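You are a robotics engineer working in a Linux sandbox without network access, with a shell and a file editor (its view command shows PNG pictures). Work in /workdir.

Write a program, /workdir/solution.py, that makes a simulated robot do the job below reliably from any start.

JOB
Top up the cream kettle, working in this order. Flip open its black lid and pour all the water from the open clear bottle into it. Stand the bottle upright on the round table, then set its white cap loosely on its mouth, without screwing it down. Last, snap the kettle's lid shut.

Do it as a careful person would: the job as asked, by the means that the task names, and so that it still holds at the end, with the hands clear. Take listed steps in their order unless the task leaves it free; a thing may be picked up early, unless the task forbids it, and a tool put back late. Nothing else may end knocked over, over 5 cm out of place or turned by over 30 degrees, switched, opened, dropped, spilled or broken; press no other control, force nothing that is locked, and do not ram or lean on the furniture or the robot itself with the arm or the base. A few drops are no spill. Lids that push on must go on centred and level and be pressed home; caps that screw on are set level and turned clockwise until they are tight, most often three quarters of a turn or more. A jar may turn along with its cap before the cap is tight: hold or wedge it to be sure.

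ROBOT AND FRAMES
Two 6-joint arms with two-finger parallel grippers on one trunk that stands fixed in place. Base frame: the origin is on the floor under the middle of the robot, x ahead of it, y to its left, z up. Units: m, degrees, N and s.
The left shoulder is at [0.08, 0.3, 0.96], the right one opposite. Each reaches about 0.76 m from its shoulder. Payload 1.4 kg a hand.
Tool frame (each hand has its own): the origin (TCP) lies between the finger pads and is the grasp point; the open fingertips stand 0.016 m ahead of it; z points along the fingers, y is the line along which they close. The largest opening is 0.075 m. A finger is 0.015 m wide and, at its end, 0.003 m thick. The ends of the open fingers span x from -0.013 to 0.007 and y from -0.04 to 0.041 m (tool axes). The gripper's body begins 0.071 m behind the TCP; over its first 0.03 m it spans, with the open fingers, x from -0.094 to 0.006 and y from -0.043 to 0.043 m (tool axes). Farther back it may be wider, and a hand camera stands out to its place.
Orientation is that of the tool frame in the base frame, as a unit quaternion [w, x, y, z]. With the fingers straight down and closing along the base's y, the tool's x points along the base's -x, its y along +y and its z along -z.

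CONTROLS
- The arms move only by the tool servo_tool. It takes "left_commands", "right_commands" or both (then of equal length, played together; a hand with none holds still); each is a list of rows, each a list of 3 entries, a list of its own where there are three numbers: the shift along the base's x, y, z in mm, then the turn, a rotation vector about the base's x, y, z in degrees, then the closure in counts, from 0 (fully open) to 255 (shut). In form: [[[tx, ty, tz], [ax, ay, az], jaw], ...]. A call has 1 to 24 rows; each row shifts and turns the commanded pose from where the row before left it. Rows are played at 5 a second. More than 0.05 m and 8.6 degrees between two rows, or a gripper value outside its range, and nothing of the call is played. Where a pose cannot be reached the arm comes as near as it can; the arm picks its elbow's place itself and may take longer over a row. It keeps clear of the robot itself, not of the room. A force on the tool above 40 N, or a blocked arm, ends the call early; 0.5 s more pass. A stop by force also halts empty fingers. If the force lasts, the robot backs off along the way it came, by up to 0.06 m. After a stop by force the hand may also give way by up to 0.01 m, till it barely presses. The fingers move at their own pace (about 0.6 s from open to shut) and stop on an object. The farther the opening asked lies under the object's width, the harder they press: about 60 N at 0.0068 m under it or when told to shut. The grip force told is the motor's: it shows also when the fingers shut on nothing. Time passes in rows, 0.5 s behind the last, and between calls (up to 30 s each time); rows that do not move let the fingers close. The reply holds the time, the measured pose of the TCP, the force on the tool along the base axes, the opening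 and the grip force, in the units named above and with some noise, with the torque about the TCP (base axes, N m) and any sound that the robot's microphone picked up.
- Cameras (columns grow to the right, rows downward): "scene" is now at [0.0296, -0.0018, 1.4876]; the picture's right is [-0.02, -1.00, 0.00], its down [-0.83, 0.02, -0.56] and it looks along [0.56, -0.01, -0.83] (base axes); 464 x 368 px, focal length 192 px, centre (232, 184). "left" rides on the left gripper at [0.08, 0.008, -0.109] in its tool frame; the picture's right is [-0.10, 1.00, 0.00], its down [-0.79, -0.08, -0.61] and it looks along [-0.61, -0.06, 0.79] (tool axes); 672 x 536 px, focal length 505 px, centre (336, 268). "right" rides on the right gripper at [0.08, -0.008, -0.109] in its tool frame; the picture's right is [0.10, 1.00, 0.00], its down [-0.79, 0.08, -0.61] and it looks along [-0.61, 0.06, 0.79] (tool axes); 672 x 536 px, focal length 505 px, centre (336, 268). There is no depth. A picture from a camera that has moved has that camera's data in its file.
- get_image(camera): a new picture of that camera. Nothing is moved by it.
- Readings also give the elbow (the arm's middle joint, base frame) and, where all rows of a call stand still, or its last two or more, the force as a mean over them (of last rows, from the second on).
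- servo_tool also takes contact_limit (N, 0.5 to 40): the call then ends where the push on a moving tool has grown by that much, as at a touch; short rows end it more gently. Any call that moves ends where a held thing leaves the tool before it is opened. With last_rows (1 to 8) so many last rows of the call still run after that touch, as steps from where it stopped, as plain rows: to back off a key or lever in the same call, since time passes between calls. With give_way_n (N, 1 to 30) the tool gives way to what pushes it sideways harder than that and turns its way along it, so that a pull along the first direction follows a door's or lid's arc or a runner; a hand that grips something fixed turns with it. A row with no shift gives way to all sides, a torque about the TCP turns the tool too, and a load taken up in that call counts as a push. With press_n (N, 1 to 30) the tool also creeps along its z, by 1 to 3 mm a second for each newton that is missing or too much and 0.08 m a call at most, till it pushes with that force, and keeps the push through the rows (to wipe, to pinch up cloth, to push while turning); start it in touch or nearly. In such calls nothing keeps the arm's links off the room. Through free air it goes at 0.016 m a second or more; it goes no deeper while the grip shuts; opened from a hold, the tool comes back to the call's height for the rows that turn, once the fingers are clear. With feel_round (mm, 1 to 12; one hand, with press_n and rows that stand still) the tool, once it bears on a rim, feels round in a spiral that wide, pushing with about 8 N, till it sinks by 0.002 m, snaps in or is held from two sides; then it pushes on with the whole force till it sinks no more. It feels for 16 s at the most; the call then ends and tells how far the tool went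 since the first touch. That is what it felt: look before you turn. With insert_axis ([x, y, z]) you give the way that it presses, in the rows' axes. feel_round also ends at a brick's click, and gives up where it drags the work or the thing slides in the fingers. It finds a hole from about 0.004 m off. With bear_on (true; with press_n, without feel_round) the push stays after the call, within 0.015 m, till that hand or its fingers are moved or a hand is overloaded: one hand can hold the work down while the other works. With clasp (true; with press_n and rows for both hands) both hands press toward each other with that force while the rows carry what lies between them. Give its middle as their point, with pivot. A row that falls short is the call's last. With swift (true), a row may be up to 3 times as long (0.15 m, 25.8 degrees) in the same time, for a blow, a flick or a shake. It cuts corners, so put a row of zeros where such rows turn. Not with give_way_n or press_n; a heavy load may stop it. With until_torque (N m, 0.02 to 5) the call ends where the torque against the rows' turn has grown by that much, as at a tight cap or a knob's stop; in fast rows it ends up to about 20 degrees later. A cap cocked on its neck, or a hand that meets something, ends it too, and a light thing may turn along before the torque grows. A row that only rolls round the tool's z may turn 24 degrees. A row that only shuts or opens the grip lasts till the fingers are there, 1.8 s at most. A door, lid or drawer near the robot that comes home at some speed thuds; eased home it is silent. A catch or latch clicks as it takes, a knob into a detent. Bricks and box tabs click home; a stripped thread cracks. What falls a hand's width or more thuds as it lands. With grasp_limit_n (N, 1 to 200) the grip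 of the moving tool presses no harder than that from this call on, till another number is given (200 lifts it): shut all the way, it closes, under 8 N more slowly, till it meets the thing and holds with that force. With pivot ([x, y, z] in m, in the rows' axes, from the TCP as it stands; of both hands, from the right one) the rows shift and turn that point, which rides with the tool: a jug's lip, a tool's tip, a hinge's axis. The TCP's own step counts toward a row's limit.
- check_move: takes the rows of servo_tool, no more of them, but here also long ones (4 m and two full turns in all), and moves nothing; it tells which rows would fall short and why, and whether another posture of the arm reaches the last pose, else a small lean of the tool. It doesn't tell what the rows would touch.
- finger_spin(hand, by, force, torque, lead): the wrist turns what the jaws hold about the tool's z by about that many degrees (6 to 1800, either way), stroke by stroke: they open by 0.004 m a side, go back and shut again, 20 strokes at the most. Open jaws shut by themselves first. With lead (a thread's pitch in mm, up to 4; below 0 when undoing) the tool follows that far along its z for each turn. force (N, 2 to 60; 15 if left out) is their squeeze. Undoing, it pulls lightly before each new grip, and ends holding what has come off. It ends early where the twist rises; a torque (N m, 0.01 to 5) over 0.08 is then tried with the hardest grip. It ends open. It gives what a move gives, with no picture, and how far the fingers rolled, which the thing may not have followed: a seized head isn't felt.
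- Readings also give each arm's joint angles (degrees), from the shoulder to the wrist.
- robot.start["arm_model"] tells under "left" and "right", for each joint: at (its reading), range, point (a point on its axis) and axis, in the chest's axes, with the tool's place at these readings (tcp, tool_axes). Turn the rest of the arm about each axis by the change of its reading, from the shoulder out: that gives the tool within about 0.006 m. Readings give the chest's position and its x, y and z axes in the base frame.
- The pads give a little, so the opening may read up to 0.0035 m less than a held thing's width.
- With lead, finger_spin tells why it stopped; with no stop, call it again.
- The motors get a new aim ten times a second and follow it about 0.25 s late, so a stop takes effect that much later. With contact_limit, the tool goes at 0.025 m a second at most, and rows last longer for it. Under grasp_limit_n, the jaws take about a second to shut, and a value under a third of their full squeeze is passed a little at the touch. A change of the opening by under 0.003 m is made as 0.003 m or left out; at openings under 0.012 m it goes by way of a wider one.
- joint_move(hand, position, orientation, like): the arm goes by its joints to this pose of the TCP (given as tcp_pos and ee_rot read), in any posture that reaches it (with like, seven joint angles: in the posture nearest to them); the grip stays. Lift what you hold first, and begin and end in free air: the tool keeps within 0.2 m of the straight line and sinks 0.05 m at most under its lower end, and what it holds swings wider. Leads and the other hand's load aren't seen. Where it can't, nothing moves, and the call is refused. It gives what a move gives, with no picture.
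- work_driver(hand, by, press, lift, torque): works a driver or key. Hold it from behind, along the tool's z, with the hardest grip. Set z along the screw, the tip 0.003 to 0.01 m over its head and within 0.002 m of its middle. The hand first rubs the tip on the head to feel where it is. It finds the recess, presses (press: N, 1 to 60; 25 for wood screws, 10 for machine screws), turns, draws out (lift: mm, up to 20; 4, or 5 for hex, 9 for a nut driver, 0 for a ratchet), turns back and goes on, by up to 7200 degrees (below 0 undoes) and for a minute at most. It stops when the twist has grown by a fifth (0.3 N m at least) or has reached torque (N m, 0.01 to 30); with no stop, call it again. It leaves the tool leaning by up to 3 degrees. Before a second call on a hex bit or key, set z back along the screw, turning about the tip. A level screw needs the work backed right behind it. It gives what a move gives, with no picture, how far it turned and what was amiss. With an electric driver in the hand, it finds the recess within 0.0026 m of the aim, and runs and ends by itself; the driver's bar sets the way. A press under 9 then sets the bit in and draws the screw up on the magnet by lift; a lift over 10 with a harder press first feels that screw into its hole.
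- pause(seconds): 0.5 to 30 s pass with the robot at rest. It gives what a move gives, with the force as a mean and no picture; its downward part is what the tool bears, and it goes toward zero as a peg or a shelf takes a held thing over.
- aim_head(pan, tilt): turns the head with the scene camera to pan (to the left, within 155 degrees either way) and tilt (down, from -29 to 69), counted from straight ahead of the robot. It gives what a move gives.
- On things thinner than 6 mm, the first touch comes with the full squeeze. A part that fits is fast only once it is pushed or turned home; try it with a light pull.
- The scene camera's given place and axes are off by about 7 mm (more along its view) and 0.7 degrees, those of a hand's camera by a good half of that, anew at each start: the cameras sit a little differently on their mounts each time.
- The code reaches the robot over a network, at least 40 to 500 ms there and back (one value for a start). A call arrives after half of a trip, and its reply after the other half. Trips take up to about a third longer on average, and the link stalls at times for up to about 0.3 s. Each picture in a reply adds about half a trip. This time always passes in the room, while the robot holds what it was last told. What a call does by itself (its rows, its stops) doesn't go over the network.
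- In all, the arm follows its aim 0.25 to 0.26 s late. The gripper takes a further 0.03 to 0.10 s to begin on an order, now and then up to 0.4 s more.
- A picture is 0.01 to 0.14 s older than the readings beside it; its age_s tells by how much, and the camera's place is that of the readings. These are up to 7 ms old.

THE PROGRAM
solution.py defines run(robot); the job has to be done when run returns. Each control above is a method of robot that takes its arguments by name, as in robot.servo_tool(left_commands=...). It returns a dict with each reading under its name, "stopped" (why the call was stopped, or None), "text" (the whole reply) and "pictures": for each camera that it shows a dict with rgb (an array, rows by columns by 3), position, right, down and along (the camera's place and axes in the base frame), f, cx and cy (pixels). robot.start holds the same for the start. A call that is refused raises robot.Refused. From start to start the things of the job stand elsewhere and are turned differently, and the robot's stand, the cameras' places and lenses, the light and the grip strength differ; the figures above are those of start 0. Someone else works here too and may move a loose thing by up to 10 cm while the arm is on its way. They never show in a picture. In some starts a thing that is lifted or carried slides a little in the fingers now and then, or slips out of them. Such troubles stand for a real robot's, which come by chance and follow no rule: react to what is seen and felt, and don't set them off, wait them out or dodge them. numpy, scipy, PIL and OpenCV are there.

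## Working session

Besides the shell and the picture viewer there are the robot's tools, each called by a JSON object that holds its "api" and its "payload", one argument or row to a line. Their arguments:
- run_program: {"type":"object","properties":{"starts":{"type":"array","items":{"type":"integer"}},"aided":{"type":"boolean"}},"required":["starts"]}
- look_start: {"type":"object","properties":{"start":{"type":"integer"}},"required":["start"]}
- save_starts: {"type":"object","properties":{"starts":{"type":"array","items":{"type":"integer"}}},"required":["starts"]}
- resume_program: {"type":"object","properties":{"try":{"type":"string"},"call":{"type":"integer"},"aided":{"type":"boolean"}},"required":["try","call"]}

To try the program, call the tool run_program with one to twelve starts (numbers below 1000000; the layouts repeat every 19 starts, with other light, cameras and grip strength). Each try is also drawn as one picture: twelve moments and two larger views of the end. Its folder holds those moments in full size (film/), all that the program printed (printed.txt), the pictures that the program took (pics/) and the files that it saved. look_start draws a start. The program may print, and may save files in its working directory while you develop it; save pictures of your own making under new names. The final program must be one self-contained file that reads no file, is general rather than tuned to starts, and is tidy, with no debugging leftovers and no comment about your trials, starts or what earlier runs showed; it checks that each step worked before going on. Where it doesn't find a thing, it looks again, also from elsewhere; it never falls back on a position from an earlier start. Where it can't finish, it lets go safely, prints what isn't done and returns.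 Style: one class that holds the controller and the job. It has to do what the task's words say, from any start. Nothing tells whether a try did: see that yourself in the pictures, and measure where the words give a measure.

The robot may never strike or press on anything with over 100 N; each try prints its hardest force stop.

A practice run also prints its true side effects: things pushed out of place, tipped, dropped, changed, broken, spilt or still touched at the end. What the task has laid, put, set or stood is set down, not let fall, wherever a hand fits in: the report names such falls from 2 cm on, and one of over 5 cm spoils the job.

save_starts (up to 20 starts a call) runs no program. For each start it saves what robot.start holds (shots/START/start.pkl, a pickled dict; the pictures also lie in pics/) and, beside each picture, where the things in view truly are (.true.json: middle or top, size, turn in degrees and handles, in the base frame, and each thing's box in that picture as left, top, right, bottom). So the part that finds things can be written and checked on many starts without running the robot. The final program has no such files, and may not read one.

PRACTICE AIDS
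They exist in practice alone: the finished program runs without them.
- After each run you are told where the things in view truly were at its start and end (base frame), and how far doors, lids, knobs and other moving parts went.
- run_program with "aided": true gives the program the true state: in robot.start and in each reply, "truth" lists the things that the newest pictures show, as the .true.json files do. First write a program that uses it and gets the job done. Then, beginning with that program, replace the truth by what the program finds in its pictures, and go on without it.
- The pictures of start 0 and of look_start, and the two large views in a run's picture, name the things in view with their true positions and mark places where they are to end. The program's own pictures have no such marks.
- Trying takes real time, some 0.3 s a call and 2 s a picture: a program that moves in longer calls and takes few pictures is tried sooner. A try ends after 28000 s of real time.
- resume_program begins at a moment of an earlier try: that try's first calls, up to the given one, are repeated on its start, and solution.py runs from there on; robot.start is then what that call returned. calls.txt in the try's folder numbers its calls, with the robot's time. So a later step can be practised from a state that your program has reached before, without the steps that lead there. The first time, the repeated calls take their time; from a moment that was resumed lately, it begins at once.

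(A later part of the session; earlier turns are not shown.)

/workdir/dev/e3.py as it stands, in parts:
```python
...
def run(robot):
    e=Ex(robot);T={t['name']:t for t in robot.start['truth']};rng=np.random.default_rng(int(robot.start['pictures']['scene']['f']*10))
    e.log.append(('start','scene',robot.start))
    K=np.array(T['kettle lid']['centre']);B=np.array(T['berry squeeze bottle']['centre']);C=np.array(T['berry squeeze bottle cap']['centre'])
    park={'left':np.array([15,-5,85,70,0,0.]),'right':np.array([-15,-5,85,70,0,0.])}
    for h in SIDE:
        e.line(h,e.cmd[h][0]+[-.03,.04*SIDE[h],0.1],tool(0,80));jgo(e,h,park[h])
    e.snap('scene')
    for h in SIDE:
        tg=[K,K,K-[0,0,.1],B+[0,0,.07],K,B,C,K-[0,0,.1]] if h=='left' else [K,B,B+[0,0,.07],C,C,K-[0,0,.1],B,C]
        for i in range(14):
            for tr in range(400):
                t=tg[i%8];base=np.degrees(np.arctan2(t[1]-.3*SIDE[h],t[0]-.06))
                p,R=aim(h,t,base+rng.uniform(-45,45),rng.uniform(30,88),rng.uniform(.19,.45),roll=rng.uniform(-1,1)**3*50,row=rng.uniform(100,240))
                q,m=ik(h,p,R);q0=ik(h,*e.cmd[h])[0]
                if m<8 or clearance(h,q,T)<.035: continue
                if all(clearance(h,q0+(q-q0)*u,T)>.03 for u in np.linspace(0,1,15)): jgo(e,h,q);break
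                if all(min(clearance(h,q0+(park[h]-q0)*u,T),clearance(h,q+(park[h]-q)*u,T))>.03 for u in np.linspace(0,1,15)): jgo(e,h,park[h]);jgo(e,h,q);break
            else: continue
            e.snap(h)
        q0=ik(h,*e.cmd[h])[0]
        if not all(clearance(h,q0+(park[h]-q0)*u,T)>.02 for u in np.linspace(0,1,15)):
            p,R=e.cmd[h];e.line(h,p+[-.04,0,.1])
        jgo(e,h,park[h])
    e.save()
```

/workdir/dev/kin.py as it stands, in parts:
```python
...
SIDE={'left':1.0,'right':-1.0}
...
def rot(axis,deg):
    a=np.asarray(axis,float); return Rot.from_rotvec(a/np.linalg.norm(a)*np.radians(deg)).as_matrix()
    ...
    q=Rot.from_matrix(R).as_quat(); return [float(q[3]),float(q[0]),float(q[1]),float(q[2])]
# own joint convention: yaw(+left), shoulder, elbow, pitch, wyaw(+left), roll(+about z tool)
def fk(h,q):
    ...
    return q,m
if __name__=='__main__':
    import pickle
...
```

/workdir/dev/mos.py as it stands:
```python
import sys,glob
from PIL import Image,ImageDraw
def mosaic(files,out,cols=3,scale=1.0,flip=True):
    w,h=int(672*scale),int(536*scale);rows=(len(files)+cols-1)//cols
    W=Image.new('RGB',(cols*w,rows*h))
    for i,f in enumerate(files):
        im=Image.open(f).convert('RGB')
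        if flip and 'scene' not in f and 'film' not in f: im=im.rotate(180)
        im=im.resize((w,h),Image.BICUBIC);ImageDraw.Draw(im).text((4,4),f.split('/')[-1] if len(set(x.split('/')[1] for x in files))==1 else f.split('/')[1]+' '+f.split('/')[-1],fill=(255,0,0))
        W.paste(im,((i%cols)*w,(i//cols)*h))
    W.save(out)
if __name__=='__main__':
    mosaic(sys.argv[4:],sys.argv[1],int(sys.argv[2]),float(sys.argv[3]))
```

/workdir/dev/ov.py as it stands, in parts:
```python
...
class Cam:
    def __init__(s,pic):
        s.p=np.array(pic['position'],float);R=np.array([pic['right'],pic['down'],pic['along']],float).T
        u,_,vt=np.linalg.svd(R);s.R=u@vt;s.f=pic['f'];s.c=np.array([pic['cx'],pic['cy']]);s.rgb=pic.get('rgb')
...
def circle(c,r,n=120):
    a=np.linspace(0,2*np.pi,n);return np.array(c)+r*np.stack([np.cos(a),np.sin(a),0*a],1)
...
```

{"api": "run_program", "payload": {
  "starts": [1,4,8,12,14,3],
  "aided": true
}}

```text
start 1: the program ran to its end; ended at 122 s after 70 calls; force stops 0; side effects: none; picture: runs/005_start1/film.png
truly, at the start (base frame, m): kettle lid middle [0.552, 0.07, 0.919], turned to -0.0 degrees (shut 0.0, open 82.0); berry squeeze bottle middle [0.668, -0.191, 0.807], turned -146.0 degrees; kettle middle [0.561, 0.097, 0.818], turned 74.0 degrees; second bistro table top top [0.63, -0.05, 0.72], turned 0.0 degrees; berry squeeze bottle cap middle [0.429, -0.17, 0.745], turned 0.0 degrees
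truly, at the end (base frame, m): kettle lid middle [0.552, 0.07, 0.919], turned to -0.0 degrees (shut 0.0, open 82.0); berry squeeze bottle middle [0.668, -0.191, 0.807], turned -146.0 degrees; kettle middle [0.561, 0.097, 0.818], turned 74.0 degrees; second bistro table top top [0.63, -0.05, 0.72], turned 0.0 degrees; berry squeeze bottle cap middle [0.429, -0.17, 0.745], turned 0.0 degrees
truly, parts that move: kettle lid turns from 0 (shut) to 82 (open) degrees: -0 at the start, -0 to -0 on the way, -0 at the end; kettle switch turns from 0 (shut) to 14 (open) degrees: -0 at the start, -0 to -0 on the way, -0 at the end

start 4: the program ran to its end; ended at 101 s after 66 calls; force stops 0; side effects: none; picture: runs/005_start4/film.png
truly, at the start (base frame, m): kettle lid middle [0.476, 0.113, 0.919], turned to -0.0 degrees (shut 0.0, open 82.0); berry squeeze bottle middle [0.462, -0.149, 0.807], turned -76.0 degrees; kettle middle [0.462, 0.088, 0.818], turned -118.0 degrees; second bistro table top top [0.53, -0.05, 0.72], turned 0.0 degrees; berry squeeze bottle cap middle [0.37, -0.204, 0.745], turned 0.0 degrees; kettle switch middle [0.366, 0.112, 0.742], turned to -0.0 degrees (shut 0.0, open 14.0)
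truly, at the end (base frame, m): kettle lid middle [0.476, 0.113, 0.919], turned to -0.0 degrees (shut 0.0, open 82.0); berry squeeze bottle middle [0.462, -0.149, 0.807], turned -76.0 degrees; kettle middle [0.462, 0.088, 0.818], turned -118.0 degrees; second bistro table top top [0.53, -0.05, 0.72], turned 0.0 degrees; berry squeeze bottle cap middle [0.37, -0.204, 0.745], turned 0.0 degrees; kettle switch middle [0.366, 0.112, 0.742], turned to -0.0 degrees (shut 0.0, open 14.0)
truly, parts that move: kettle lid turns from 0 (shut) to 82 (open) degrees: -0 at the start, -0 to -0 on the way, -0 at the end; kettle switch turns from 0 (shut) to 14 (open) degrees: -0 at the start, -0 to -0 on the way, -0 at the end

start 8: the program ran to its end; ended at 91 s after 65 calls; force stops 0; side effects: none; picture: runs/005_start8/film.png
truly, at the start (base frame, m): kettle lid middle [0.685, 0.154, 0.919], turned to -0.0 degrees (shut 0.0, open 82.0); berry squeeze bottle middle [0.528, 0.024, 0.807], turned 24.0 degrees; kettle middle [0.684, 0.126, 0.818], turned -92.0 degrees; second bistro table top top [0.53, 0.05, 0.72], turned 0.0 degrees; berry squeeze bottle cap middle [0.475, -0.07, 0.745], turned 0.0 degrees; kettle switch middle [0.586, 0.106, 0.742], turned to -0.0 degrees (shut 0.0, open 14.0)
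truly, at the end (base frame, m): kettle lid middle [0.685, 0.154, 0.919], turned to -0.0 degrees (shut 0.0, open 82.0); berry squeeze bottle middle [0.528, 0.024, 0.807], turned 24.0 degrees; kettle middle [0.684, 0.126, 0.818], turned -92.0 degrees; second bistro table top top [0.53, 0.05, 0.72], turned 0.0 degrees; berry squeeze bottle cap middle [0.475, -0.07, 0.745], turned 0.0 degrees
truly, parts that move: kettle lid turns from 0 (shut) to 82 (open) degrees: -0 at the start, -0 to -0 on the way, -0 at the end; kettle switch turns from 0 (shut) to 14 (open) degrees: -0 at the start, -0 to -0 on the way, -0 at the end

start 12: the program ran to its end; ended at 138 s after 71 calls; force stops 0; side effects: none; picture: runs/005_start12/film.png
truly, at the start (base frame, m): kettle lid middle [0.602, 0.181, 0.919], turned to -0.0 degrees (shut 0.0, open 82.0); berry squeeze bottle middle [0.728, -0.192, 0.807], turned 76.0 degrees; kettle middle [0.625, 0.164, 0.818], turned -34.0 degrees; second bistro table top top [0.58, 0.0, 0.72], turned 0.0 degrees; berry squeeze bottle cap middle [0.526, -0.12, 0.745], turned 0.0 degrees; kettle switch middle [0.591, 0.071, 0.742], turned to -0.0 degrees (shut 0.0, open 14.0)
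truly, at the end (base frame, m): kettle lid middle [0.602, 0.181, 0.919], turned to -0.0 degrees (shut 0.0, open 82.0); berry squeeze bottle middle [0.728, -0.192, 0.807], turned 76.0 degrees; kettle middle [0.625, 0.164, 0.818], turned -34.0 degrees; second bistro table top top [0.58, 0.0, 0.72], turned 0.0 degrees; berry squeeze bottle cap middle [0.526, -0.12, 0.745], turned 0.0 degrees
truly, parts that move: kettle lid turns from 0 (shut) to 82 (open) degrees: -0 at the start, -0 to -0 on the way, -0 at the end; kettle switch turns from 0 (shut) to 14 (open) degrees: -0 at the start, -0 to -0 on the way, -0 at the end

start 14: the program ran to its end; ended at 99 s after 65 calls; force stops 0; side effects: none; picture: runs/005_start14/film.png
truly, at the start (base frame, m): kettle lid middle [0.539, 0.119, 0.919], turned to -0.0 degrees (shut 0.0, open 82.0); berry squeeze bottle middle [0.454, -0.062, 0.807], turned 125.0 degrees; kettle middle [0.518, 0.138, 0.818], turned 139.0 degrees; second bistro table top top [0.53, 0.0, 0.72], turned 0.0 degrees; berry squeeze bottle cap middle [0.37, -0.075, 0.745], turned 0.0 degrees; kettle switch middle [0.563, 0.226, 0.742], turned to -0.0 degrees (shut 0.0, open 14.0)
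truly, at the end (base frame, m): kettle lid middle [0.539, 0.119, 0.919], turned to -0.0 degrees (shut 0.0, open 82.0); berry squeeze bottle middle [0.454, -0.062, 0.807], turned 125.0 degrees; kettle middle [0.518, 0.138, 0.818], turned 139.0 degrees; second bistro table top top [0.53, 0.0, 0.72], turned 0.0 degrees; berry squeeze bottle cap middle [0.37, -0.075, 0.745], turned 0.0 degrees
truly, parts that move: kettle lid turns from 0 (shut) to 82 (open) degrees: -0 at the start, -0 to -0 on the way, -0 at the end; kettle switch turns from 0 (shut) to 14 (open) degrees: -0 at the start, -0 to -0 on the way, -0 at the end

start 3: the program ran to its end; ended at 131 s after 67 calls; force stops 0; side effects: none; picture: runs/005_start3/film.png
truly, at the start (base frame, m): kettle lid middle [0.676, 0.083, 0.919], turned to -0.0 degrees (shut 0.0, open 82.0); berry squeeze bottle middle [0.714, -0.067, 0.807], turned -17.0 degrees; kettle middle [0.671, 0.111, 0.818], turned 101.0 degrees; second bistro table top top [0.58, 0.0, 0.72], turned 0.0 degrees; berry squeeze bottle cap middle [0.572, -0.12, 0.745], turned 0.0 degrees; kettle switch middle [0.761, 0.153, 0.742], turned to -0.0 degrees (shut 0.0, open 14.0)
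truly, at the end (base frame, m): kettle lid middle [0.676, 0.083, 0.919], turned to -0.0 degrees (shut 0.0, open 82.0); berry squeeze bottle middle [0.714, -0.067, 0.807], turned -17.0 degrees; kettle middle [0.671, 0.111, 0.818], turned 101.0 degrees; second bistro table top top [0.58, 0.0, 0.72], turned 0.0 degrees; berry squeeze bottle cap middle [0.572, -0.12, 0.745], turned 0.0 degrees
truly, parts that move: kettle lid turns from 0 (shut) to 82 (open) degrees: -0 at the start, -0 to -0 on the way, -0 at the end; kettle switch turns from 0 (shut) to 14 (open) degrees: -0 at the start, -0 to -0 on the way, -0 at the end
```

```bash
ls /workdir/runs
```

```text
002_start1
003_start0
004_start0
005_start1
005_start12
005_start14
005_start3
005_start4
005_start8
```

```bash
cd /workdir; python3 dev/mos.py pics/a.png 7 0.42 runs/005_start4/pics/0*_left.png runs/005_start4/pics/0*_right.png 2>&1; python3 - <<'E'
import sys;sys.path.insert(0,'dev')
from mos import *
f=[x for s in (4,12) for x in sorted(glob.glob(f'runs/005_start{s}/pics/*_left.png'))[1:8]]+[x for s in (4,12,14) for x in sorted(glob.glob(f'runs/005_start{s}/pics/*_right.png'))[1:8]]
mosaic(f,'pics/a.png',7,0.42)
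E
```

```text
(no output)
```

View /workdir/pics/a.png

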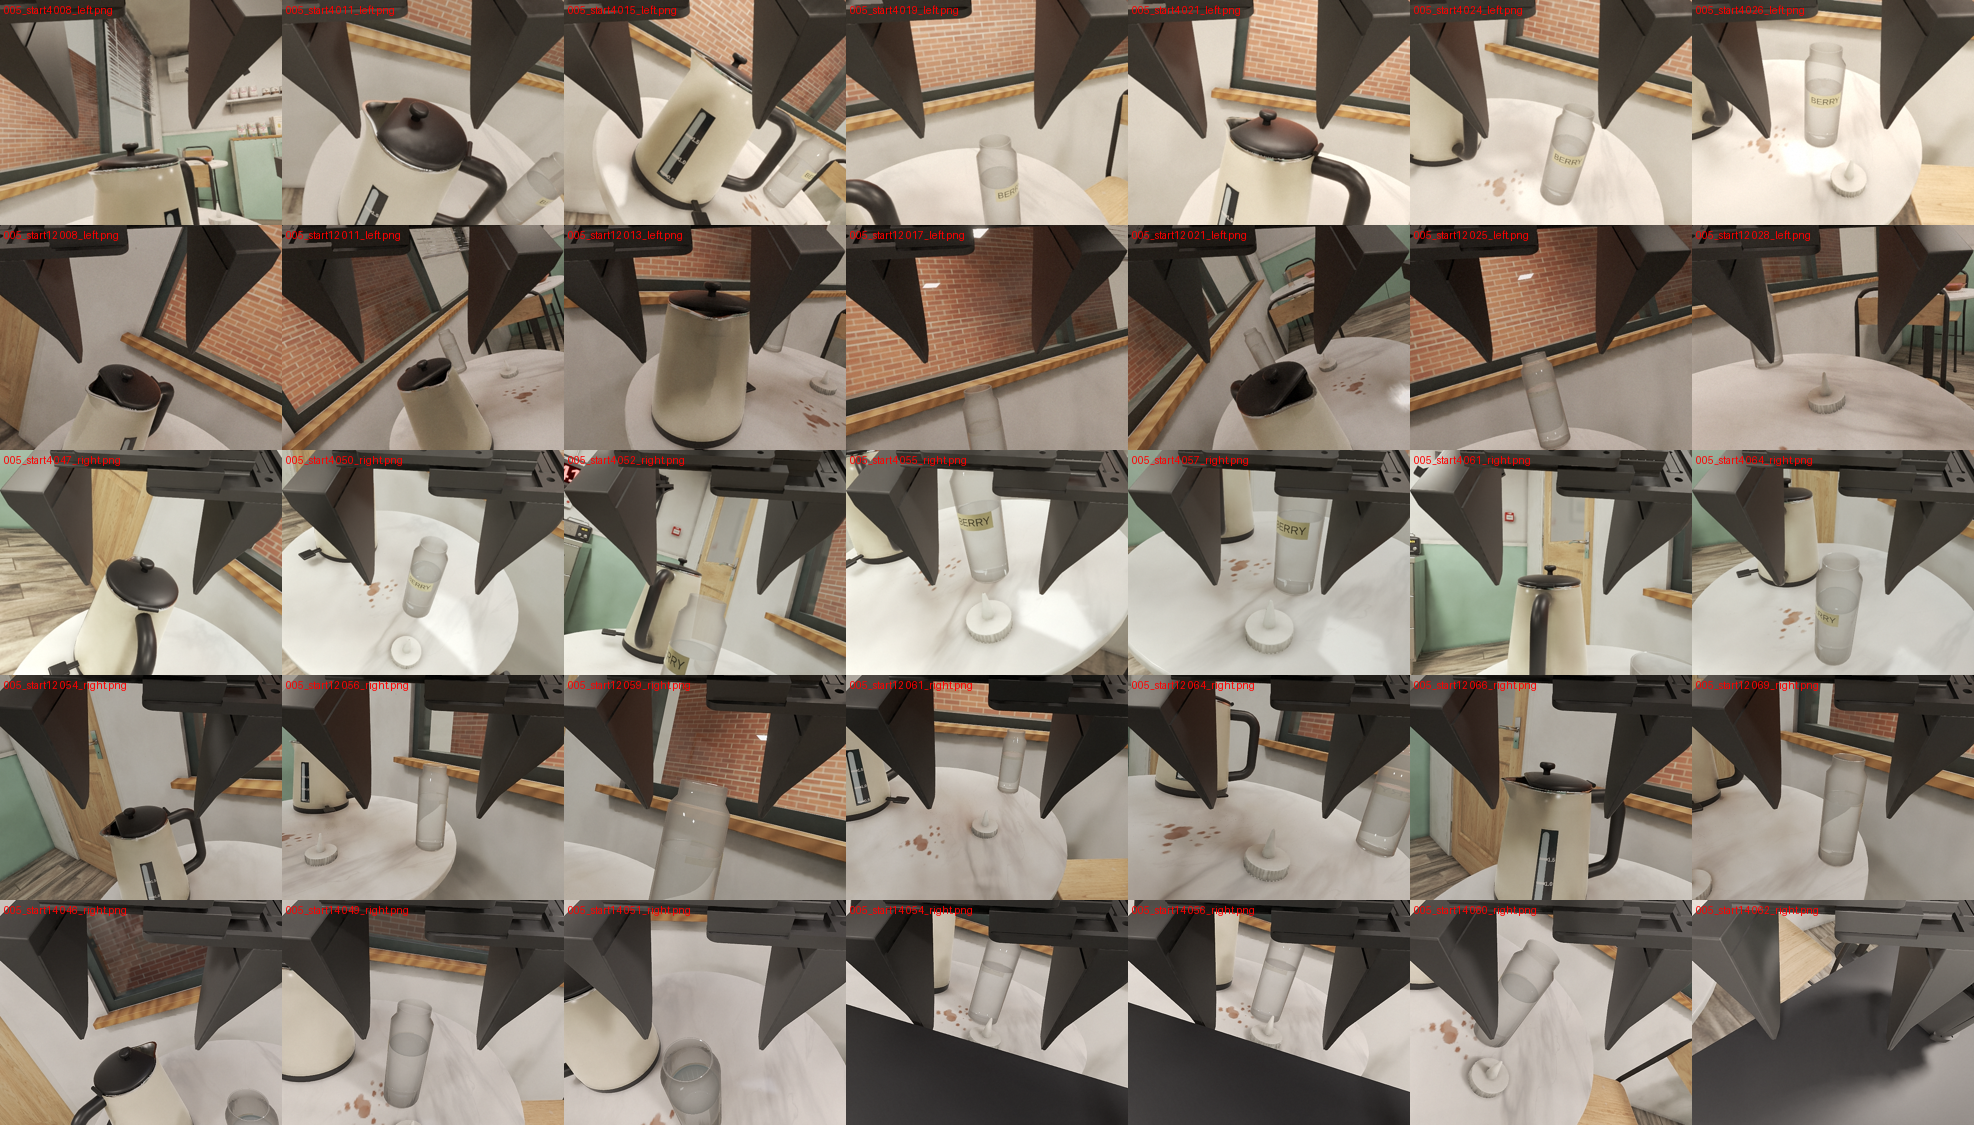

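```bash
cd /workdir/dev; cat > vis.py <<'E'
import numpy as np,cv2,pickle,json,glob
from kin import *
from types import SimpleNamespace as NS
def frame(p=(0,0,0),R=np.eye(3)):
    T=np.eye(4);T[:3,:3]=R;T[:3,3]=p;return T
def apply(T,P): return np.asarray(P)@T[:3,:3].T+T[:3,3]
def twist(v): return frame(v[:3],cv2.Rodrigues(np.asarray(v[3:],float))[0])
inv=np.linalg.inv
def unit(v): return v/np.maximum(np.linalg.norm(v,axis=-1,keepdims=True),1e-12)
def resample(pts,n):
    pts=np.asarray(pts,float);k=len(pts)-1;t=(np.arange(n)+.5)/n*k;i=t.astype(int);d=pts[i+1]-pts[i]
    return pts[i]+d*(t-i)[:,None],unit(d)
def lathe(profile,eye,n=24,centre=(0,0,0),smooth=False):
    eye=eye-centre
    if smooth: p,t=np.asarray(profile),unit(np.gradient(profile,axis=0))
    else: p,t=resample(profile,n)
    r,z=p.T;nr,nz=t[:,1],-t[:,0]
    c=(r-nz*(eye[2]-z)/np.where(np.abs(nr)<1e-6,1e-6,nr))/np.hypot(*eye[:2])
    a=np.arctan2(eye[1],eye[0])+np.arccos(np.clip(c,-1,1))*np.array([[1],[-1]])
    P=np.stack([r*np.cos(a),r*np.sin(a),z+0*a],-1).reshape(-1,3)+centre;N=np.stack([nr*np.cos(a),nr*np.sin(a),nz+0*a],-1).reshape(-1,3)
    return P,N,np.tile(np.abs(c)<1,2)
def curve(P,T,out,eye):
    N=unit(np.cross(T,P-eye));return P,N*np.sign((N*out).sum(-1))[:,None],np.ones(len(P),bool)
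def ring(r,z,eye,out,n=48,centre=(0,0,0)):
    a=np.arange(n)*2*np.pi/n;e=np.stack([np.cos(a),np.sin(a),0*a],1)
    return curve(r*e+[0,0,z]+centre,np.cross(Z,e),out[0]*e+out[1]*Z,eye)
def tube(path,r,eye,n):
    A,T=resample(path,n);v=A-eye;v=v-T*(v*T).sum(1)[:,None];d=np.linalg.norm(v,axis=1,keepdims=True);v=v/d;s=np.cross(T,v);k=np.minimum(r/d,1)
    N=np.vstack([s*np.sqrt(1-k*k)-v*k,-s*np.sqrt(1-k*k)-v*k]);return np.vstack([A,A])+r*N,N,np.ones(2*n,bool)
def arc(c,a,b,a0,a1,n):
    t=np.radians(np.linspace(a0,a1,n));return np.stack([c[0]+a*np.cos(t),c[1]+b*np.sin(t)],1)
G=dict(tR=.30,bR=.078,bH=.014,k0=.0765,k1=.0695,k2=.0595,lR=.058,lZ=.2005,lH=.016,lB=.197,lcut=-.038,nR=.012,nZ=.224,nH=.0045,nX=-.016,
 hX=.125,hT=.175,hB=.05,hr=.011,hc=.025,hT0=.177,hB0=.046,gA=-118.,gW=11.,g0=.04,g1=.15,
 wR=.031,wS=.148,wN=.160,mR=.0245,wH=.175,wb=.004,cR=.027,cH=.015,zR=.008,zT=.002,zH=.05)
def handle_path(g):
    c=g['hc'];p=np.vstack([[[.06,g['hT0']]],arc((g['hX']-c,g['hT']-c),c,c,90,0,4),[[g['hX'],g['hT']*2/3+g['hB']/3],[g['hX'],g['hT']/3+g['hB']*2/3]],arc((g['hX']-c,g['hB']+c),c,c,0,-90,4),[[.075,g['hB0']]]])
    return np.stack([p[:,0],0*p[:,0],p[:,1]],1)
def kprof(g): return np.array([[g['k0'],g['bH']],[g['k1'],.1],[g['k2'],.19]])
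def parts(name,eye,g=G):
    if name=='table': return [('edge',ring(g['tR'],0,eye,(1,0),240),0)]
    if name=='kettle':
        kp=kprof(g);az=np.radians(g['gA']+g['gW']*np.array([-1,-1,1,1,-1]));gz=np.array([g['g0'],g['g1'],g['g1'],g['g0'],g['g0']]);gr=np.interp(gz,kp[:,1],kp[:,0])+.001
        Q=np.stack([gr*np.cos(az),gr*np.sin(az),gz],1);P,T=resample(Q[:2],12);P2,T2=resample(Q[2:4],12);P3,T3=resample(Q[1:3],3);P4,T4=resample(Q[3:],3);P=np.vstack([P,P2,P3,P4]);T=np.vstack([T,T2,T3,T4])
        return [('foot',ring(g['bR'],0,eye,(1,-1),72),1),('band',ring(g['bR'],g['bH'],eye,(0,1),72),1),('side',lathe(kp,eye,24),0),('handle',tube(handle_path(g),g['hr'],eye,33),1),('gauge',curve(P,T,P-Q[:4].mean(0),eye),1)]
    if name=='lid':
        dome=arc((0,g['lZ']),g['lR'],g['lH'],-10,88,70);P,N,ok=lathe(dome,eye,smooth=True);P2,N2,ok2=ring(g['lR'],g['lB'],eye,(1,-1),64)
        return [('dome',(P,N,ok&(P[:,0]>g['lcut'])),1),('brim',(P2,N2,ok2&(P2[:,0]>g['lcut'])),1),('knob',lathe(arc((g['nR']-g['nH'],g['nZ']),g['nH'],g['nH'],-85,85,18),eye,centre=np.array([g['nX'],0,0]),smooth=True),0)]
    if name=='bottle':
        P,N,ok=ring(g['wR']-g['wb'],0,eye,(1,-1),32)
        return [('wall',lathe([[g['wR'],.006],[g['wR'],g['wS']]],eye,28),0),('shoulder',lathe([[g['wR'],g['wS']],[g['mR'],g['wN']],[g['mR'],g['wH']]],eye,8),0),('mouth',ring(g['mR'],g['wH'],eye,(1,1),40),0),('foot',(P,N,((eye-P)*(unit(P)-Z)).sum(1)>0),0)]
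    if name=='cap':
        return [('top',ring(g['cR'],g['cH'],eye,(1,1),40),0),('foot',ring(g['cR'],0,eye,(1,-1),40),0),('skirt',lathe([[g['cR'],0],[g['cR'],g['cH']]],eye,4),0),('nozzle',lathe([[g['zR'],g['cH']],[g['zT'],g['zH']]],eye,8),0)]
def solid(P,prof):
    prof=np.asarray(prof);return np.maximum(np.hypot(P[...,0],P[...,1])-np.interp(P[...,2],prof[:,1],prof[:,0]),np.maximum(prof[0,1]-P[...,2],P[...,2]-prof[-1,1]))
def dist(name,P,g=G):
    if name=='kettle':
        d=solid(P,np.vstack([[[g['bR'],0],[g['bR'],g['bH']-.0001]],kprof(g),[[g['k2']-.001,.196]]]))
        q=np.abs(np.stack([P[...,0]-.06,P[...,2]-(g['hT']+g['hB'])/2],-1))-[g['hX']-.06-g['hc'],(g['hT']-g['hB'])/2-g['hc']]
        loop=np.linalg.norm(np.maximum(q,0),axis=-1)+np.minimum(q.max(-1),0)-g['hc']
        return np.minimum(d,np.maximum(np.hypot(loop,P[...,1])-g['hr'],.05-P[...,0]))
    if name=='lid': return np.maximum(solid(P,np.vstack([[[g['lR'],g['lB']]],arc((0,g['lZ']),g['lR'],g['lH'],0,88,12)])),g['lcut']-P[...,0])
    if name=='cap': return solid(P,[[g['cR'],0],[g['cR'],g['cH']-.0002],[g['zR'],g['cH']],[g['zT'],g['zH']]])
    return np.ones(P.shape[:-1])
def camframe(pic):
    u,_,vt=np.linalg.svd(np.array([pic['right'],pic['down'],pic['along']],float).T);return frame(pic['position'],u@vt)
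def view(pic):
    lab=cv2.cvtColor(pic['rgb'].astype(np.float32)/255,cv2.COLOR_RGB2Lab)
    lab[...,1:]=cv2.GaussianBlur(lab[...,1:],(0,0),1.0)
    return NS(lab=cv2.GaussianBlur(lab,(0,0),.6),f=pic['f'],c=np.array([pic['cx'],pic['cy']])-.5,T=camframe(pic),rgb=pic['rgb'],mask=np.ones(lab.shape[:2],bool))
def proj(v,Pc): return Pc[...,:2]/np.maximum(Pc[...,2:],1e-3)*v.f+v.c
def sample(im,uv):
    s=uv.shape[:-1];uv=uv.reshape(-1,s[-1],2).astype(np.float32)
    return cv2.remap(im,uv,None,cv2.INTER_LINEAR,borderMode=cv2.BORDER_REPLICATE).reshape(s+im.shape[2:])
def handmask(v,h,w):
    s=SIDE[h];Rm=np.array([[-.1*s,1,0],[-.79,-.08*s,-.61],[-.61,-.06*s,.79]]).T;M=inv(frame([.08,.008*s,-.109],Rm))
    m=np.zeros(v.mask.shape,np.uint8)
    pcs=[[(x,k*(w/2+y),z) for x,y,z in [(.004,0,.017),(-.009,0,.017),(.004,.004,.017),(.008,.009,-.02),(.008,.03,-.052),(.008,.03,-.07),(.008,0,-.07),(-.09,0,-.06),(-.09,.03,-.06)]] for k in (1,-1)]+[[(x,y,z) for x in (-.09,.008) for y in (-.06,.06) for z in (-.064,-.09)]]
    for P in pcs: cv2.fillConvexPoly(m,cv2.convexHull(proj(v,apply(M,P)).astype(np.int32)),1)
    v.mask=cv2.dilate(m,np.ones((25,25),np.uint8))==0
STEPS=np.geomspace(.002,.3,28)
def contours(v,T,poses,names,g=G,gap=4):
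    out=[]
    for name in names:
        B=poses[name];eye=apply(inv(B),T[:3,3]);M=inv(T)@B
        for k,(lab,(P,N,ok),pol) in enumerate(parts(name,eye,g)):
            Pc=apply(M,P);u=proj(v,Pc);n=unit((N@M[:3,:3].T)[:,:2]);hh,ww=v.mask.shape
            ok=ok&(Pc[:,2]>.03)&(u>3).all(1)&(u<[ww-4,hh-4]).all(1);i=np.flatnonzero(ok);i=i[v.mask[u[i,1].astype(int),u[i,0].astype(int)]]
            if not len(i): continue
            i=i[np.sort(np.unique((u[i]//gap)@[1,1000],return_index=True)[1])]
            S=apply(B,(P[i]+.001*N[i])[:,None]+unit(eye-P[i])[:,None]*np.minimum(STEPS[:,None],np.linalg.norm(eye-P[i],axis=1)[:,None,None]))
            hid=np.zeros(len(i),bool)
            for o in ('kettle','lid','cap'):
                if o in poses: hid|=(dist(o,apply(inv(poses[o]),S),g)<-.0003).any(1)
            i=i[~hid]
            if len(i): out.append(NS(name=name,lab=lab,k=k,i=i,P=P[i],u=u[i],n=n[i],pol=pol))
    return out
def edges(v,u,n,pol,reach,step=1.):
    t=np.arange(-reach-1,reach+1.01,step);tan=n[:,::-1]*[1,-1]
    prof=sum(sample(v.lab,u[:,None]+n[:,None]*t[:,None]+k*tan[:,None]) for k in (-1.5,0,1.5))/3
    d=np.gradient(prof,step,axis=1);gq=np.where(np.reshape(pol,(-1,1))>0,np.maximum(d[...,0],0)*.5,np.sqrt((d*d*[1,2,2]).sum(-1)))
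    s=gq/(gq+1.5);peak=(gq[:,1:-1]>=gq[:,:-2])&(gq[:,1:-1]>gq[:,2:])
    sc=s[:,1:-1]*peak*np.exp(-.5*(t[1:-1]/reach)**2);j=sc.argmax(1)+1;r=np.arange(len(u))
    a,b,c=gq[r,j-1],gq[r,j],gq[r,j+1]
    return t[j]+step*np.clip(.5*(a-c)/np.minimum(a-2*b+c,-1e-6),-.5,.5),s[r,j]*(sc.max(1)>0)
def fields(v,blur):
    gx,gy=[cv2.Sobel(v.lab,cv2.CV_32F,*k,scale=1/8) for k in ((1,0),(0,1))]
    m=v.mask[...,None];e=(gx*gx+gy*gy).sum(-1,keepdims=True)+1.
    D=np.stack([(gx*gx-gy*gy).sum(-1),2*(gx*gy).sum(-1)],-1)/e
    Gd=np.stack([gx[...,0],gy[...,0]],-1);Gd=Gd/np.sqrt((Gd*Gd).sum(-1,keepdims=True)+16)
    return cv2.GaussianBlur(np.concatenate([D,Gd],-1)*m,(0,0),blur)
def match(F,u,n,pol):
    w=np.where(pol[...,None]>0,np.concatenate([0*n,n*1.5],-1),np.concatenate([np.stack([n[...,0]**2-n[...,1]**2,2*n[...,0]*n[...,1]],-1),0*n],-1))
    f=cv2.remap(F,u.astype(np.float32),None,cv2.INTER_LINEAR,borderValue=0)
    return (f*w).sum(-1)
def cat(cs,k): return np.concatenate([np.broadcast_to(getattr(c,k),(len(c.i),)) if k=='pol' else getattr(c,k) for c in cs])
def truth_poses(tr):
    T={t['name']:t for t in tr};k=T['kettle lid'];o={}
    o['table']=frame(T['second bistro table top']['top'])
    o['kettle']=frame(k['centre'][:2]+[.72],rot(Z,T['kettle']['yaw']));o['lid']=o['kettle']
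    o['bottle']=frame(T['berry squeeze bottle']['centre'][:2]+[.72]);o['cap']=frame(T['berry squeeze bottle cap']['centre'][:2]+[.72]);return o
def coarse(v,T,poses,g=G):
    F=fields(v,3);best=(-9,T)
    cs=contours(v,T,poses,list(poses),g,gap=8)
    if not cs: return T
    Pw=np.vstack([apply(poses[c.name],c.P) for c in cs]);n=cat(cs,'n');pol=cat(cs,'pol');Pc=apply(inv(T),Pw)
    a=np.radians(np.arange(-7,7.1,.4));W=np.array([(x,y,z) for x in a for y in a for z in np.radians([-6,-4,-2,0,2,4,6])])
    Rs=Rot.from_rotvec(W).as_matrix();sc=match(F,proj(v,Pc@Rs),n,pol).mean(1)
    return T@frame(R=Rs[sc.argmax()])
def show(v,cs,scale=1):
    im=v.rgb.copy();im[~v.mask]=im[~v.mask]*.7+[0,0,60]
    im=cv2.resize(im,None,fx=scale,fy=scale,interpolation=cv2.INTER_CUBIC)
    for c in cs:
        for u in c.u: cv2.circle(im,tuple(int(round((x+.5)*scale-.5)) for x in u),1,(255,0,0) if c.pol else (0,0,255),-1)
    return im
def save(ims,out,cols,k=1.):
    ims=list(ims)+[ims[0]*0]*(-len(ims)%cols);W=np.vstack([np.hstack(ims[i:i+cols]) for i in range(0,len(ims),cols)]);cv2.imwrite(out,cv2.resize(W[...,::-1],None,fx=k,fy=k,interpolation=cv2.INTER_AREA))
E
cat > ba.py <<'E'
from vis import *
import sys,os
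def load():
    D=[]
    for f in sorted(glob.glob('../runs/005_start*/log.pkl')):
        L=pickle.load(open(f,'rb'));poses=truth_poses(L[0][2]['truth'])
        for i,(tag,cam,r) in enumerate(L):
            if cam=='scene': continue
            if r['pictures'][cam]['position'][0]<.19: continue
            D.append(NS(run=f.split('/')[2],i=i,cam=cam,r=r,poses=poses,T=None))
    return D
def mk(d):
    v=view(d.r['pictures'][d.cam]);handmask(v,d.cam,d.r[d.cam+'_width']);return v
def linearise(v,T,poses,g,reach,keys=()):
    cs=contours(v,T,poses,list(poses),g)
    if not cs: return None
    u=cat(cs,'u');n=cat(cs,'n');off,s=edges(v,u,n,cat(cs,'pol'),reach)
    Pc=apply(inv(T),np.vstack([apply(poses[c.name],c.P) for c in cs]))
    J=np.stack([((proj(v,apply(inv(twist(e*1e-5)),Pc))-u)*n).sum(1)/1e-5 for e in np.eye(6)],1)
    Jg=[]
    for k in keys:
        h=1e-2 if k in('gA','gW') else 1e-5
        g2=dict(g);g2[k]+=h;pp={nm:parts(nm,apply(inv(poses[nm]),T[:3,3]),g2) for nm in set(c.name for c in cs)}
        P2=np.vstack([apply(poses[c.name],pp[c.name][c.k][1][0][c.i]) for c in cs]);Jg.append(((proj(v,apply(inv(T),P2))-u)*n).sum(1)/h)
    w=s/(1+(off/(reach*.3))**2)**2
    return cs,off,s,w,J,np.array(Jg).T
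def logT(T): return np.r_[T[:3,3],Rot.from_matrix(T[:3,:3]).as_rotvec()]
PR=np.diag(1/np.array([.012]*3+[.06]*3)**2)*8
def refine(v,T,poses,g,sched=(14,10,8,6,4,4,3)):
    for reach in sched:
        o=linearise(v,T,poses,g,reach)
        if o is None: return T,None
        cs,off,s,w,J,_=o;T=T@twist(np.linalg.solve(J.T@(J*w[:,None])+PR,J.T@(w*off)-PR@logT(inv(v.T)@T)))
    return T,o
if __name__=='__main__':
    D=load();g=dict(G);keys=[k for k in g if k not in('lcut','wH')]
    for d in D:
        v=mk(d);d.T,o=refine(v,coarse(v,v.T,d.poses),d.poses,g)
    for it,reach in enumerate((10,8,6,5,4,4,3,3)):
        H=np.diag([1/(3. if k in('gA','gW') else .002)**2 for k in keys])*3;b=np.zeros(len(keys));st={}
        for d in D:
            v=mk(d);d.T,o=refine(v,d.T,d.poses,g,(reach,))
            if o is None: continue
            cs,off,s,w,J,Jg=linearise(v,d.T,d.poses,g,reach,keys)
            A=J.T@(J*w[:,None])+PR;B=J.T@(Jg*w[:,None]);r=J.T@(w*off)-PR@logT(inv(v.T)@d.T)
            H+=Jg.T@(Jg*w[:,None])-B.T@np.linalg.solve(A,B);b+=Jg.T@(w*off)-B.T@np.linalg.solve(A,r)
            j=0
            for c in cs: st.setdefault(c.name+'.'+c.lab,[]).append(np.c_[off,s][j:j+len(c.i)]);j+=len(c.i)
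        for k,x in zip(keys,np.linalg.solve(H,b)): g[k]+=1.3*x
    print({k:round(float(x),4) for k,x in g.items()})
    for k,a in st.items():
        a=np.vstack(a);print(k,len(a),'med %.2f mad %.2f in1.5 %.2f str %.2f'%(np.median(a[:,0]),np.median(abs(a[:,0])),np.mean(abs(a[:,0])<1.5),np.median(a[:,1])))
    pickle.dump((g,[d.T for d in D]),open('ba.pkl','wb'))
    ims=[]
    for d in D[::11][:12]:
        v=mk(d);ims.append(show(v,contours(v,d.T,d.poses,list(d.poses),g))[::-1,::-1])
    save(ims,'../pics/a.png',4,.72)
E
time python3 ba.py
```

```text
{'tR': 0.2988, 'bR': 0.0763, 'bH': 0.0158, 'k0': 0.079, 'k1': 0.0701, 'k2': 0.0599, 'lR': 0.059, 'lZ': 0.198, 'lH': 0.014, 'lB': 0.1967, 'lcut': -0.038, 'nR': 0.0116, 'nZ': 0.2221, 'nH': 0.0049, 'nX': -0.0132, 'hX': 0.1239, 'hT': 0.1775, 'hB': 0.042, 'hr': 0.011, 'hc': 0.0273, 'hT0': 0.1784, 'hB0': 0.0358, 'gA': -119.5985, 'gW': 9.6717, 'g0': 0.04, 'g1': 0.146, 'wR': 0.0308, 'wS': 0.1498, 'wN': 0.1602, 'mR': 0.0238, 'wH': 0.175, 'wb': 0.0043, 'cR': 0.0268, 'cH': 0.0142, 'zR': 0.0083, 'zT': 0.0017, 'zH': 0.05}
table.edge 8301 med -0.02 mad 0.24 in1.5 0.84 str 0.73
kettle.foot 1613 med -0.07 mad 0.62 in1.5 0.71 str 0.81
kettle.side 3564 med -0.05 mad 0.71 in1.5 0.77 str 0.67
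kettle.handle 2770 med -0.17 mad 1.17 in1.5 0.58 str 0.81
lid.dome 3038 med -0.27 mad 1.14 in1.5 0.58 str 0.65
lid.brim 1952 med -0.06 mad 0.67 in1.5 0.75 str 0.82
lid.knob 1337 med -0.06 mad 0.80 in1.5 0.71 str 0.79
bottle.wall 3846 med -0.01 mad 0.23 in1.5 0.94 str 0.83
bottle.shoulder 1060 med 0.01 mad 0.34 in1.5 0.89 str 0.81
bottle.mouth 2443 med 0.06 mad 0.48 in1.5 0.84 str 0.70
cap.top 1675 med -0.06 mad 0.33 in1.5 0.93 str 0.69
cap.foot 950 med -0.01 mad 0.33 in1.5 0.91 str 0.76
cap.skirt 368 med 0.22 mad 0.94 in1.5 0.85 str 0.71
cap.nozzle 762 med 0.00 mad 0.40 in1.5 0.90 str 0.55
bottle.foot 378 med -0.14 mad 0.62 in1.5 0.84 str 0.74
kettle.gauge 1019 med -0.38 mad 1.19 in1.5 0.56 str 0.25
real	1m38.554s
user	1m40.927s
sys	0m3.056s
```

View /workdir/pics/a.png

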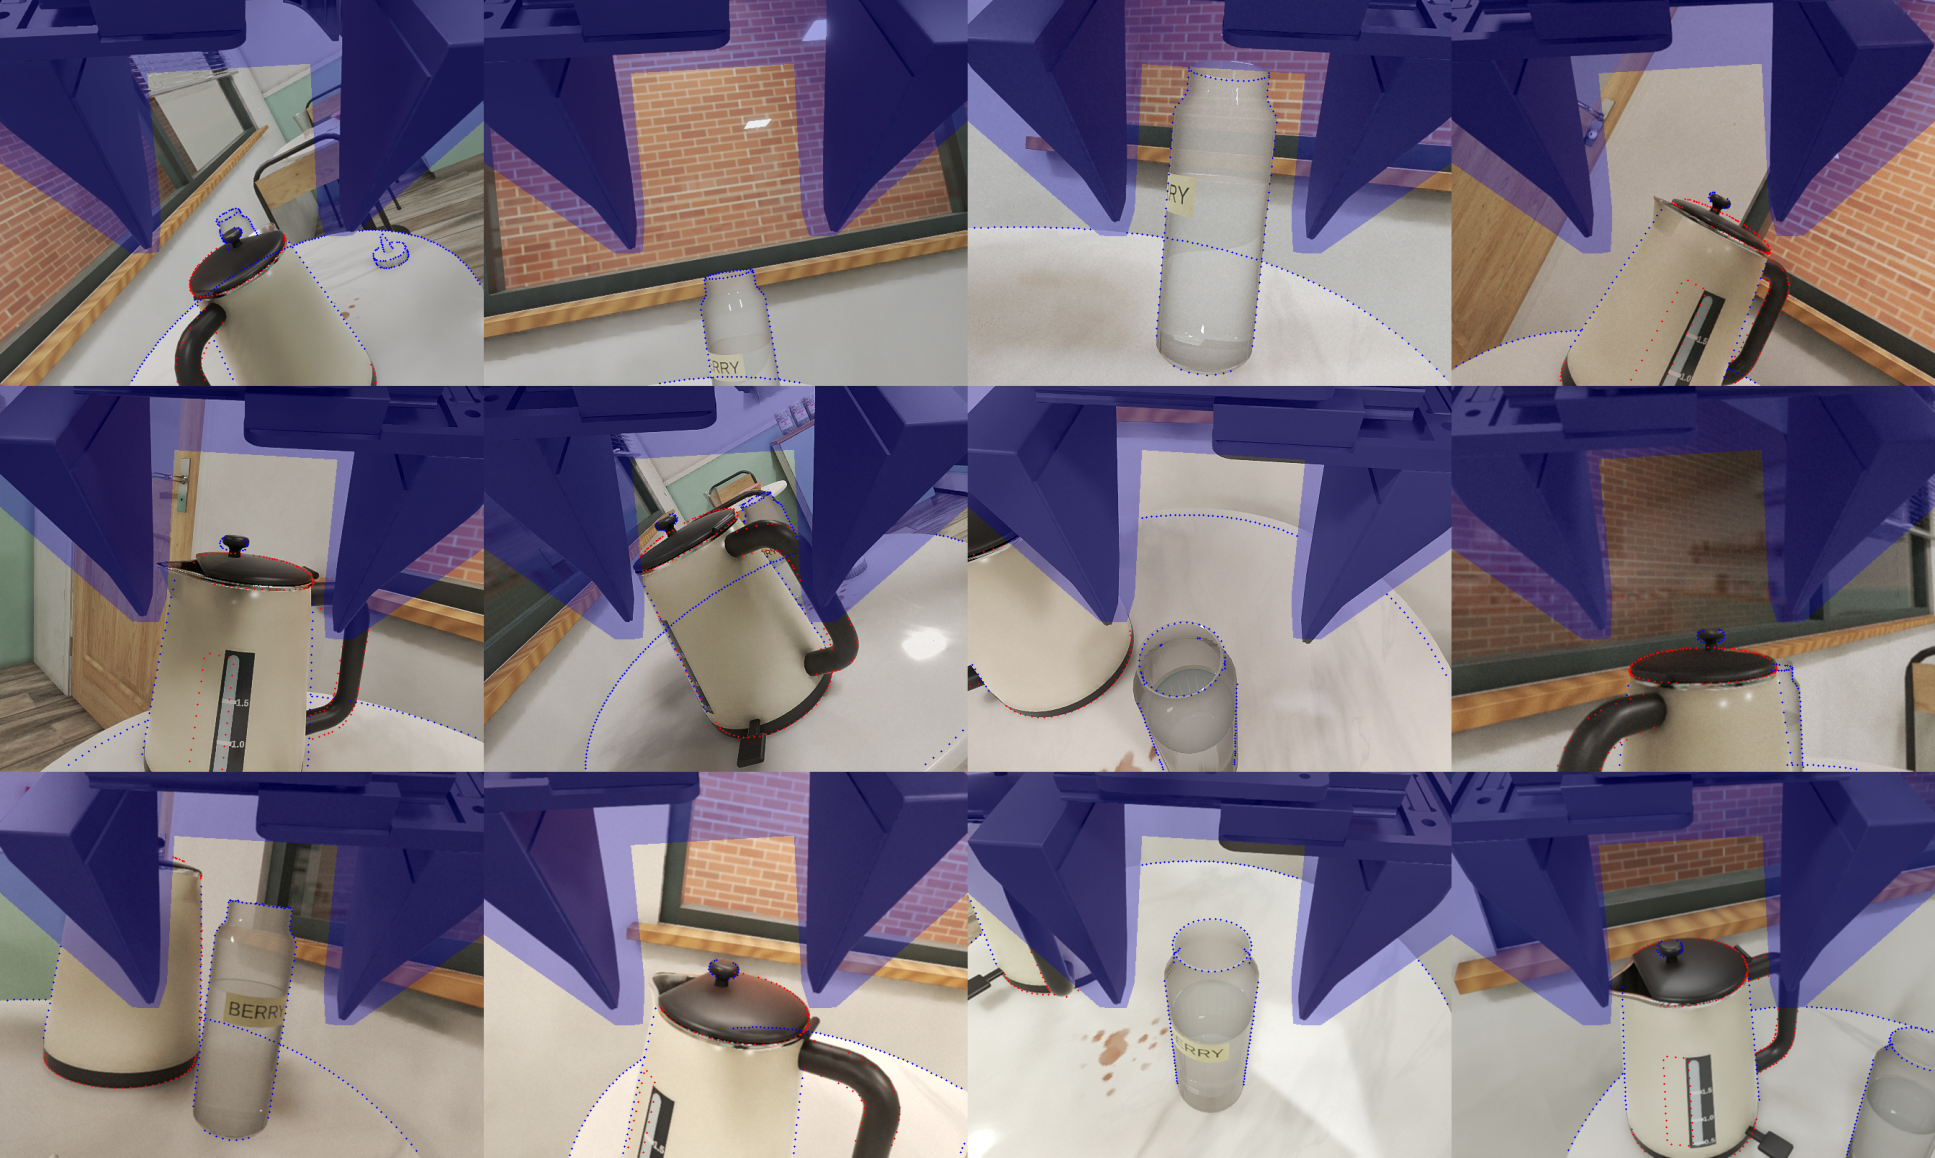

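```bash
cd /workdir/dev; python3 - <<'E'
s=open('vis.py').read()
a=s.index("            S=apply(B,(P[i]+.001");b=s.index("            i=i[~hid]")
s=s[:a]+'''            Pw=apply(B,P[i]+.001*N[i]);hid=np.zeros(len(i),bool)
            for o,(mid,R) in BALL.items():
                if o not in poses: continue
                Ti=inv(poses[o]);a=apply(Ti,Pw);d=apply(Ti,T[:3,3])-a;L=np.linalg.norm(d,axis=1);d/=L[:,None];t0=((mid-a)*d).sum(1)
                lo=np.clip(t0-R,.002,L);hi=np.clip(t0+R,.002,L);t=lo[:,None]+(hi-lo)[:,None]*np.linspace(0,1,24)**1.3
                hid|=(dist(o,a[:,None]+d[:,None]*t[...,None],g)<-.0003).any(1)
'''+s[b:]
s=s.replace("STEPS=np.geomspace(.002,.3,28)","BALL={'kettle':(np.array([.02,0,.1]),.13),'lid':(np.array([0,0,.205]),.06),'cap':(np.array([0,0,.02]),.035)}")
s=s.replace("ring(g['bR'],g['bH'],eye,(0,1),72)","ring(g['k0'],g['bH'],eye,(1,.3),72)")
s=s.replace("('band',ring(g['k0'],g['bH'],eye,(1,.3),72),1)","('band',band,1)")
s=s.replace("        return [('foot',ring(g['bR']","        Pb,Nb,okb=ring(g['k0']+.0005,g['bH'],eye,(0,1),72);band=(Pb,Nb,(unit(Pb*[1,1,0])*unit(eye-Pb)).sum(1)>.2)\n        return [('foot',ring(g['bR']")
s=s.replace("def handle_path","G.update({'tR': 0.2988, 'bR': 0.0763, 'bH': 0.0158, 'k0': 0.078, 'k1': 0.0701, 'k2': 0.0599, 'lR': 0.059, 'lZ': 0.198, 'lH': 0.014, 'lB': 0.1967, 'lcut': -0.038, 'nR': 0.0116, 'nZ': 0.2221, 'nH': 0.0049, 'nX': -0.0132, 'hX': 0.1239, 'hT': 0.1775, 'hB': 0.042, 'hr': 0.011, 'hc': 0.0273, 'hT0': 0.1784, 'hB0': 0.0358, 'gA': -103, 'gW': 9.6717, 'g0': 0.04, 'g1': 0.146, 'wR': 0.0308, 'wS': 0.1498, 'wN': 0.1602, 'mR': 0.0238, 'wH': 0.175, 'wb': 0.0043, 'cR': 0.0268, 'cH': 0.0142, 'zR': 0.0083, 'zT': 0.0017, 'zH': 0.05})\ndef handle_path")
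open('vis.py','w').write(s)
s=open('ba.py').read()
a=s.index("    ims=[]\n")
s=s[:a]+'''    ims=[]
    for d in D:
        v=mk(d);cs=contours(v,d.T,d.poses,list(d.poses),g);Pc=apply(inv(d.T)@d.poses['kettle'],[.02,0,.19]);u=proj(v,Pc)
        if sum(len(c.i) for c in cs if c.name=='lid')>90 and len(ims)<12:
            k=Pc[2]/.13;im=show(v,[],2)
            for c in cs:
                for w in c.u: cv2.circle(im,tuple(int(round((x+.5)*2-.5)) for x in w),1,(255,0,0),-1)
            ims.append(cv2.warpAffine(im,np.array([[-k/2,0,240+k*u[0]],[0,-k/2,160+k*u[1]]])*[[.6/1,.6,1],[.6,.6,1]]*0+np.array([[-k*.3,0,240+k*.6*u[0]],[0,-k*.3,160+k*.6*u[1]]]),(480,360),flags=cv2.INTER_AREA))
    save(ims,'../pics/a.png',4,1)
'''
open('ba.py','w').write(s)
E
time python3 ba.py
```

```text
{'tR': 0.2987, 'bR': 0.076, 'bH': 0.0164, 'k0': 0.0784, 'k1': 0.0704, 'k2': 0.0597, 'lR': 0.0592, 'lZ': 0.1983, 'lH': 0.0101, 'lB': 0.1965, 'lcut': -0.038, 'nR': 0.0116, 'nZ': 0.2217, 'nH': 0.0048, 'nX': -0.0128, 'hX': 0.1229, 'hT': 0.1802, 'hB': 0.0404, 'hr': 0.0114, 'hc': 0.0293, 'hT0': 0.1771, 'hB0': 0.0356, 'gA': -103.0072, 'gW': 9.7589, 'g0': 0.0425, 'g1': 0.145, 'wR': 0.0308, 'wS': 0.1497, 'wN': 0.1602, 'mR': 0.0238, 'wH': 0.175, 'wb': 0.0043, 'cR': 0.0268, 'cH': 0.0143, 'zR': 0.0083, 'zT': 0.0017, 'zH': 0.05}
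table.edge 7612 med -0.02 mad 0.21 in1.5 0.89 str 0.75
kettle.foot 1647 med -0.22 mad 0.83 in1.5 0.69 str 0.81
kettle.band 1271 med 0.01 mad 0.47 in1.5 0.84 str 0.83
kettle.side 3550 med 0.00 mad 0.73 in1.5 0.78 str 0.67
kettle.handle 2724 med -0.07 mad 0.81 in1.5 0.73 str 0.82
lid.dome 2710 med -0.12 mad 0.90 in1.5 0.68 str 0.71
lid.brim 1952 med -0.04 mad 0.55 in1.5 0.80 str 0.83
lid.knob 1360 med -0.03 mad 0.47 in1.5 0.85 str 0.84
bottle.wall 3782 med -0.01 mad 0.23 in1.5 0.95 str 0.83
bottle.shoulder 1060 med 0.05 mad 0.34 in1.5 0.90 str 0.81
bottle.mouth 2441 med 0.04 mad 0.48 in1.5 0.84 str 0.70
cap.top 1671 med -0.06 mad 0.35 in1.5 0.92 str 0.69
cap.foot 966 med -0.02 mad 0.39 in1.5 0.91 str 0.76
cap.skirt 377 med 0.25 mad 0.93 in1.5 0.86 str 0.72
cap.nozzle 769 med -0.01 mad 0.45 in1.5 0.87 str 0.55
bottle.foot 371 med -0.12 mad 0.65 in1.5 0.83 str 0.75
kettle.gauge 939 med -0.01 mad 0.38 in1.5 0.85 str 0.83
real	1m39.659s
user	1m42.257s
sys	0m2.962s
```

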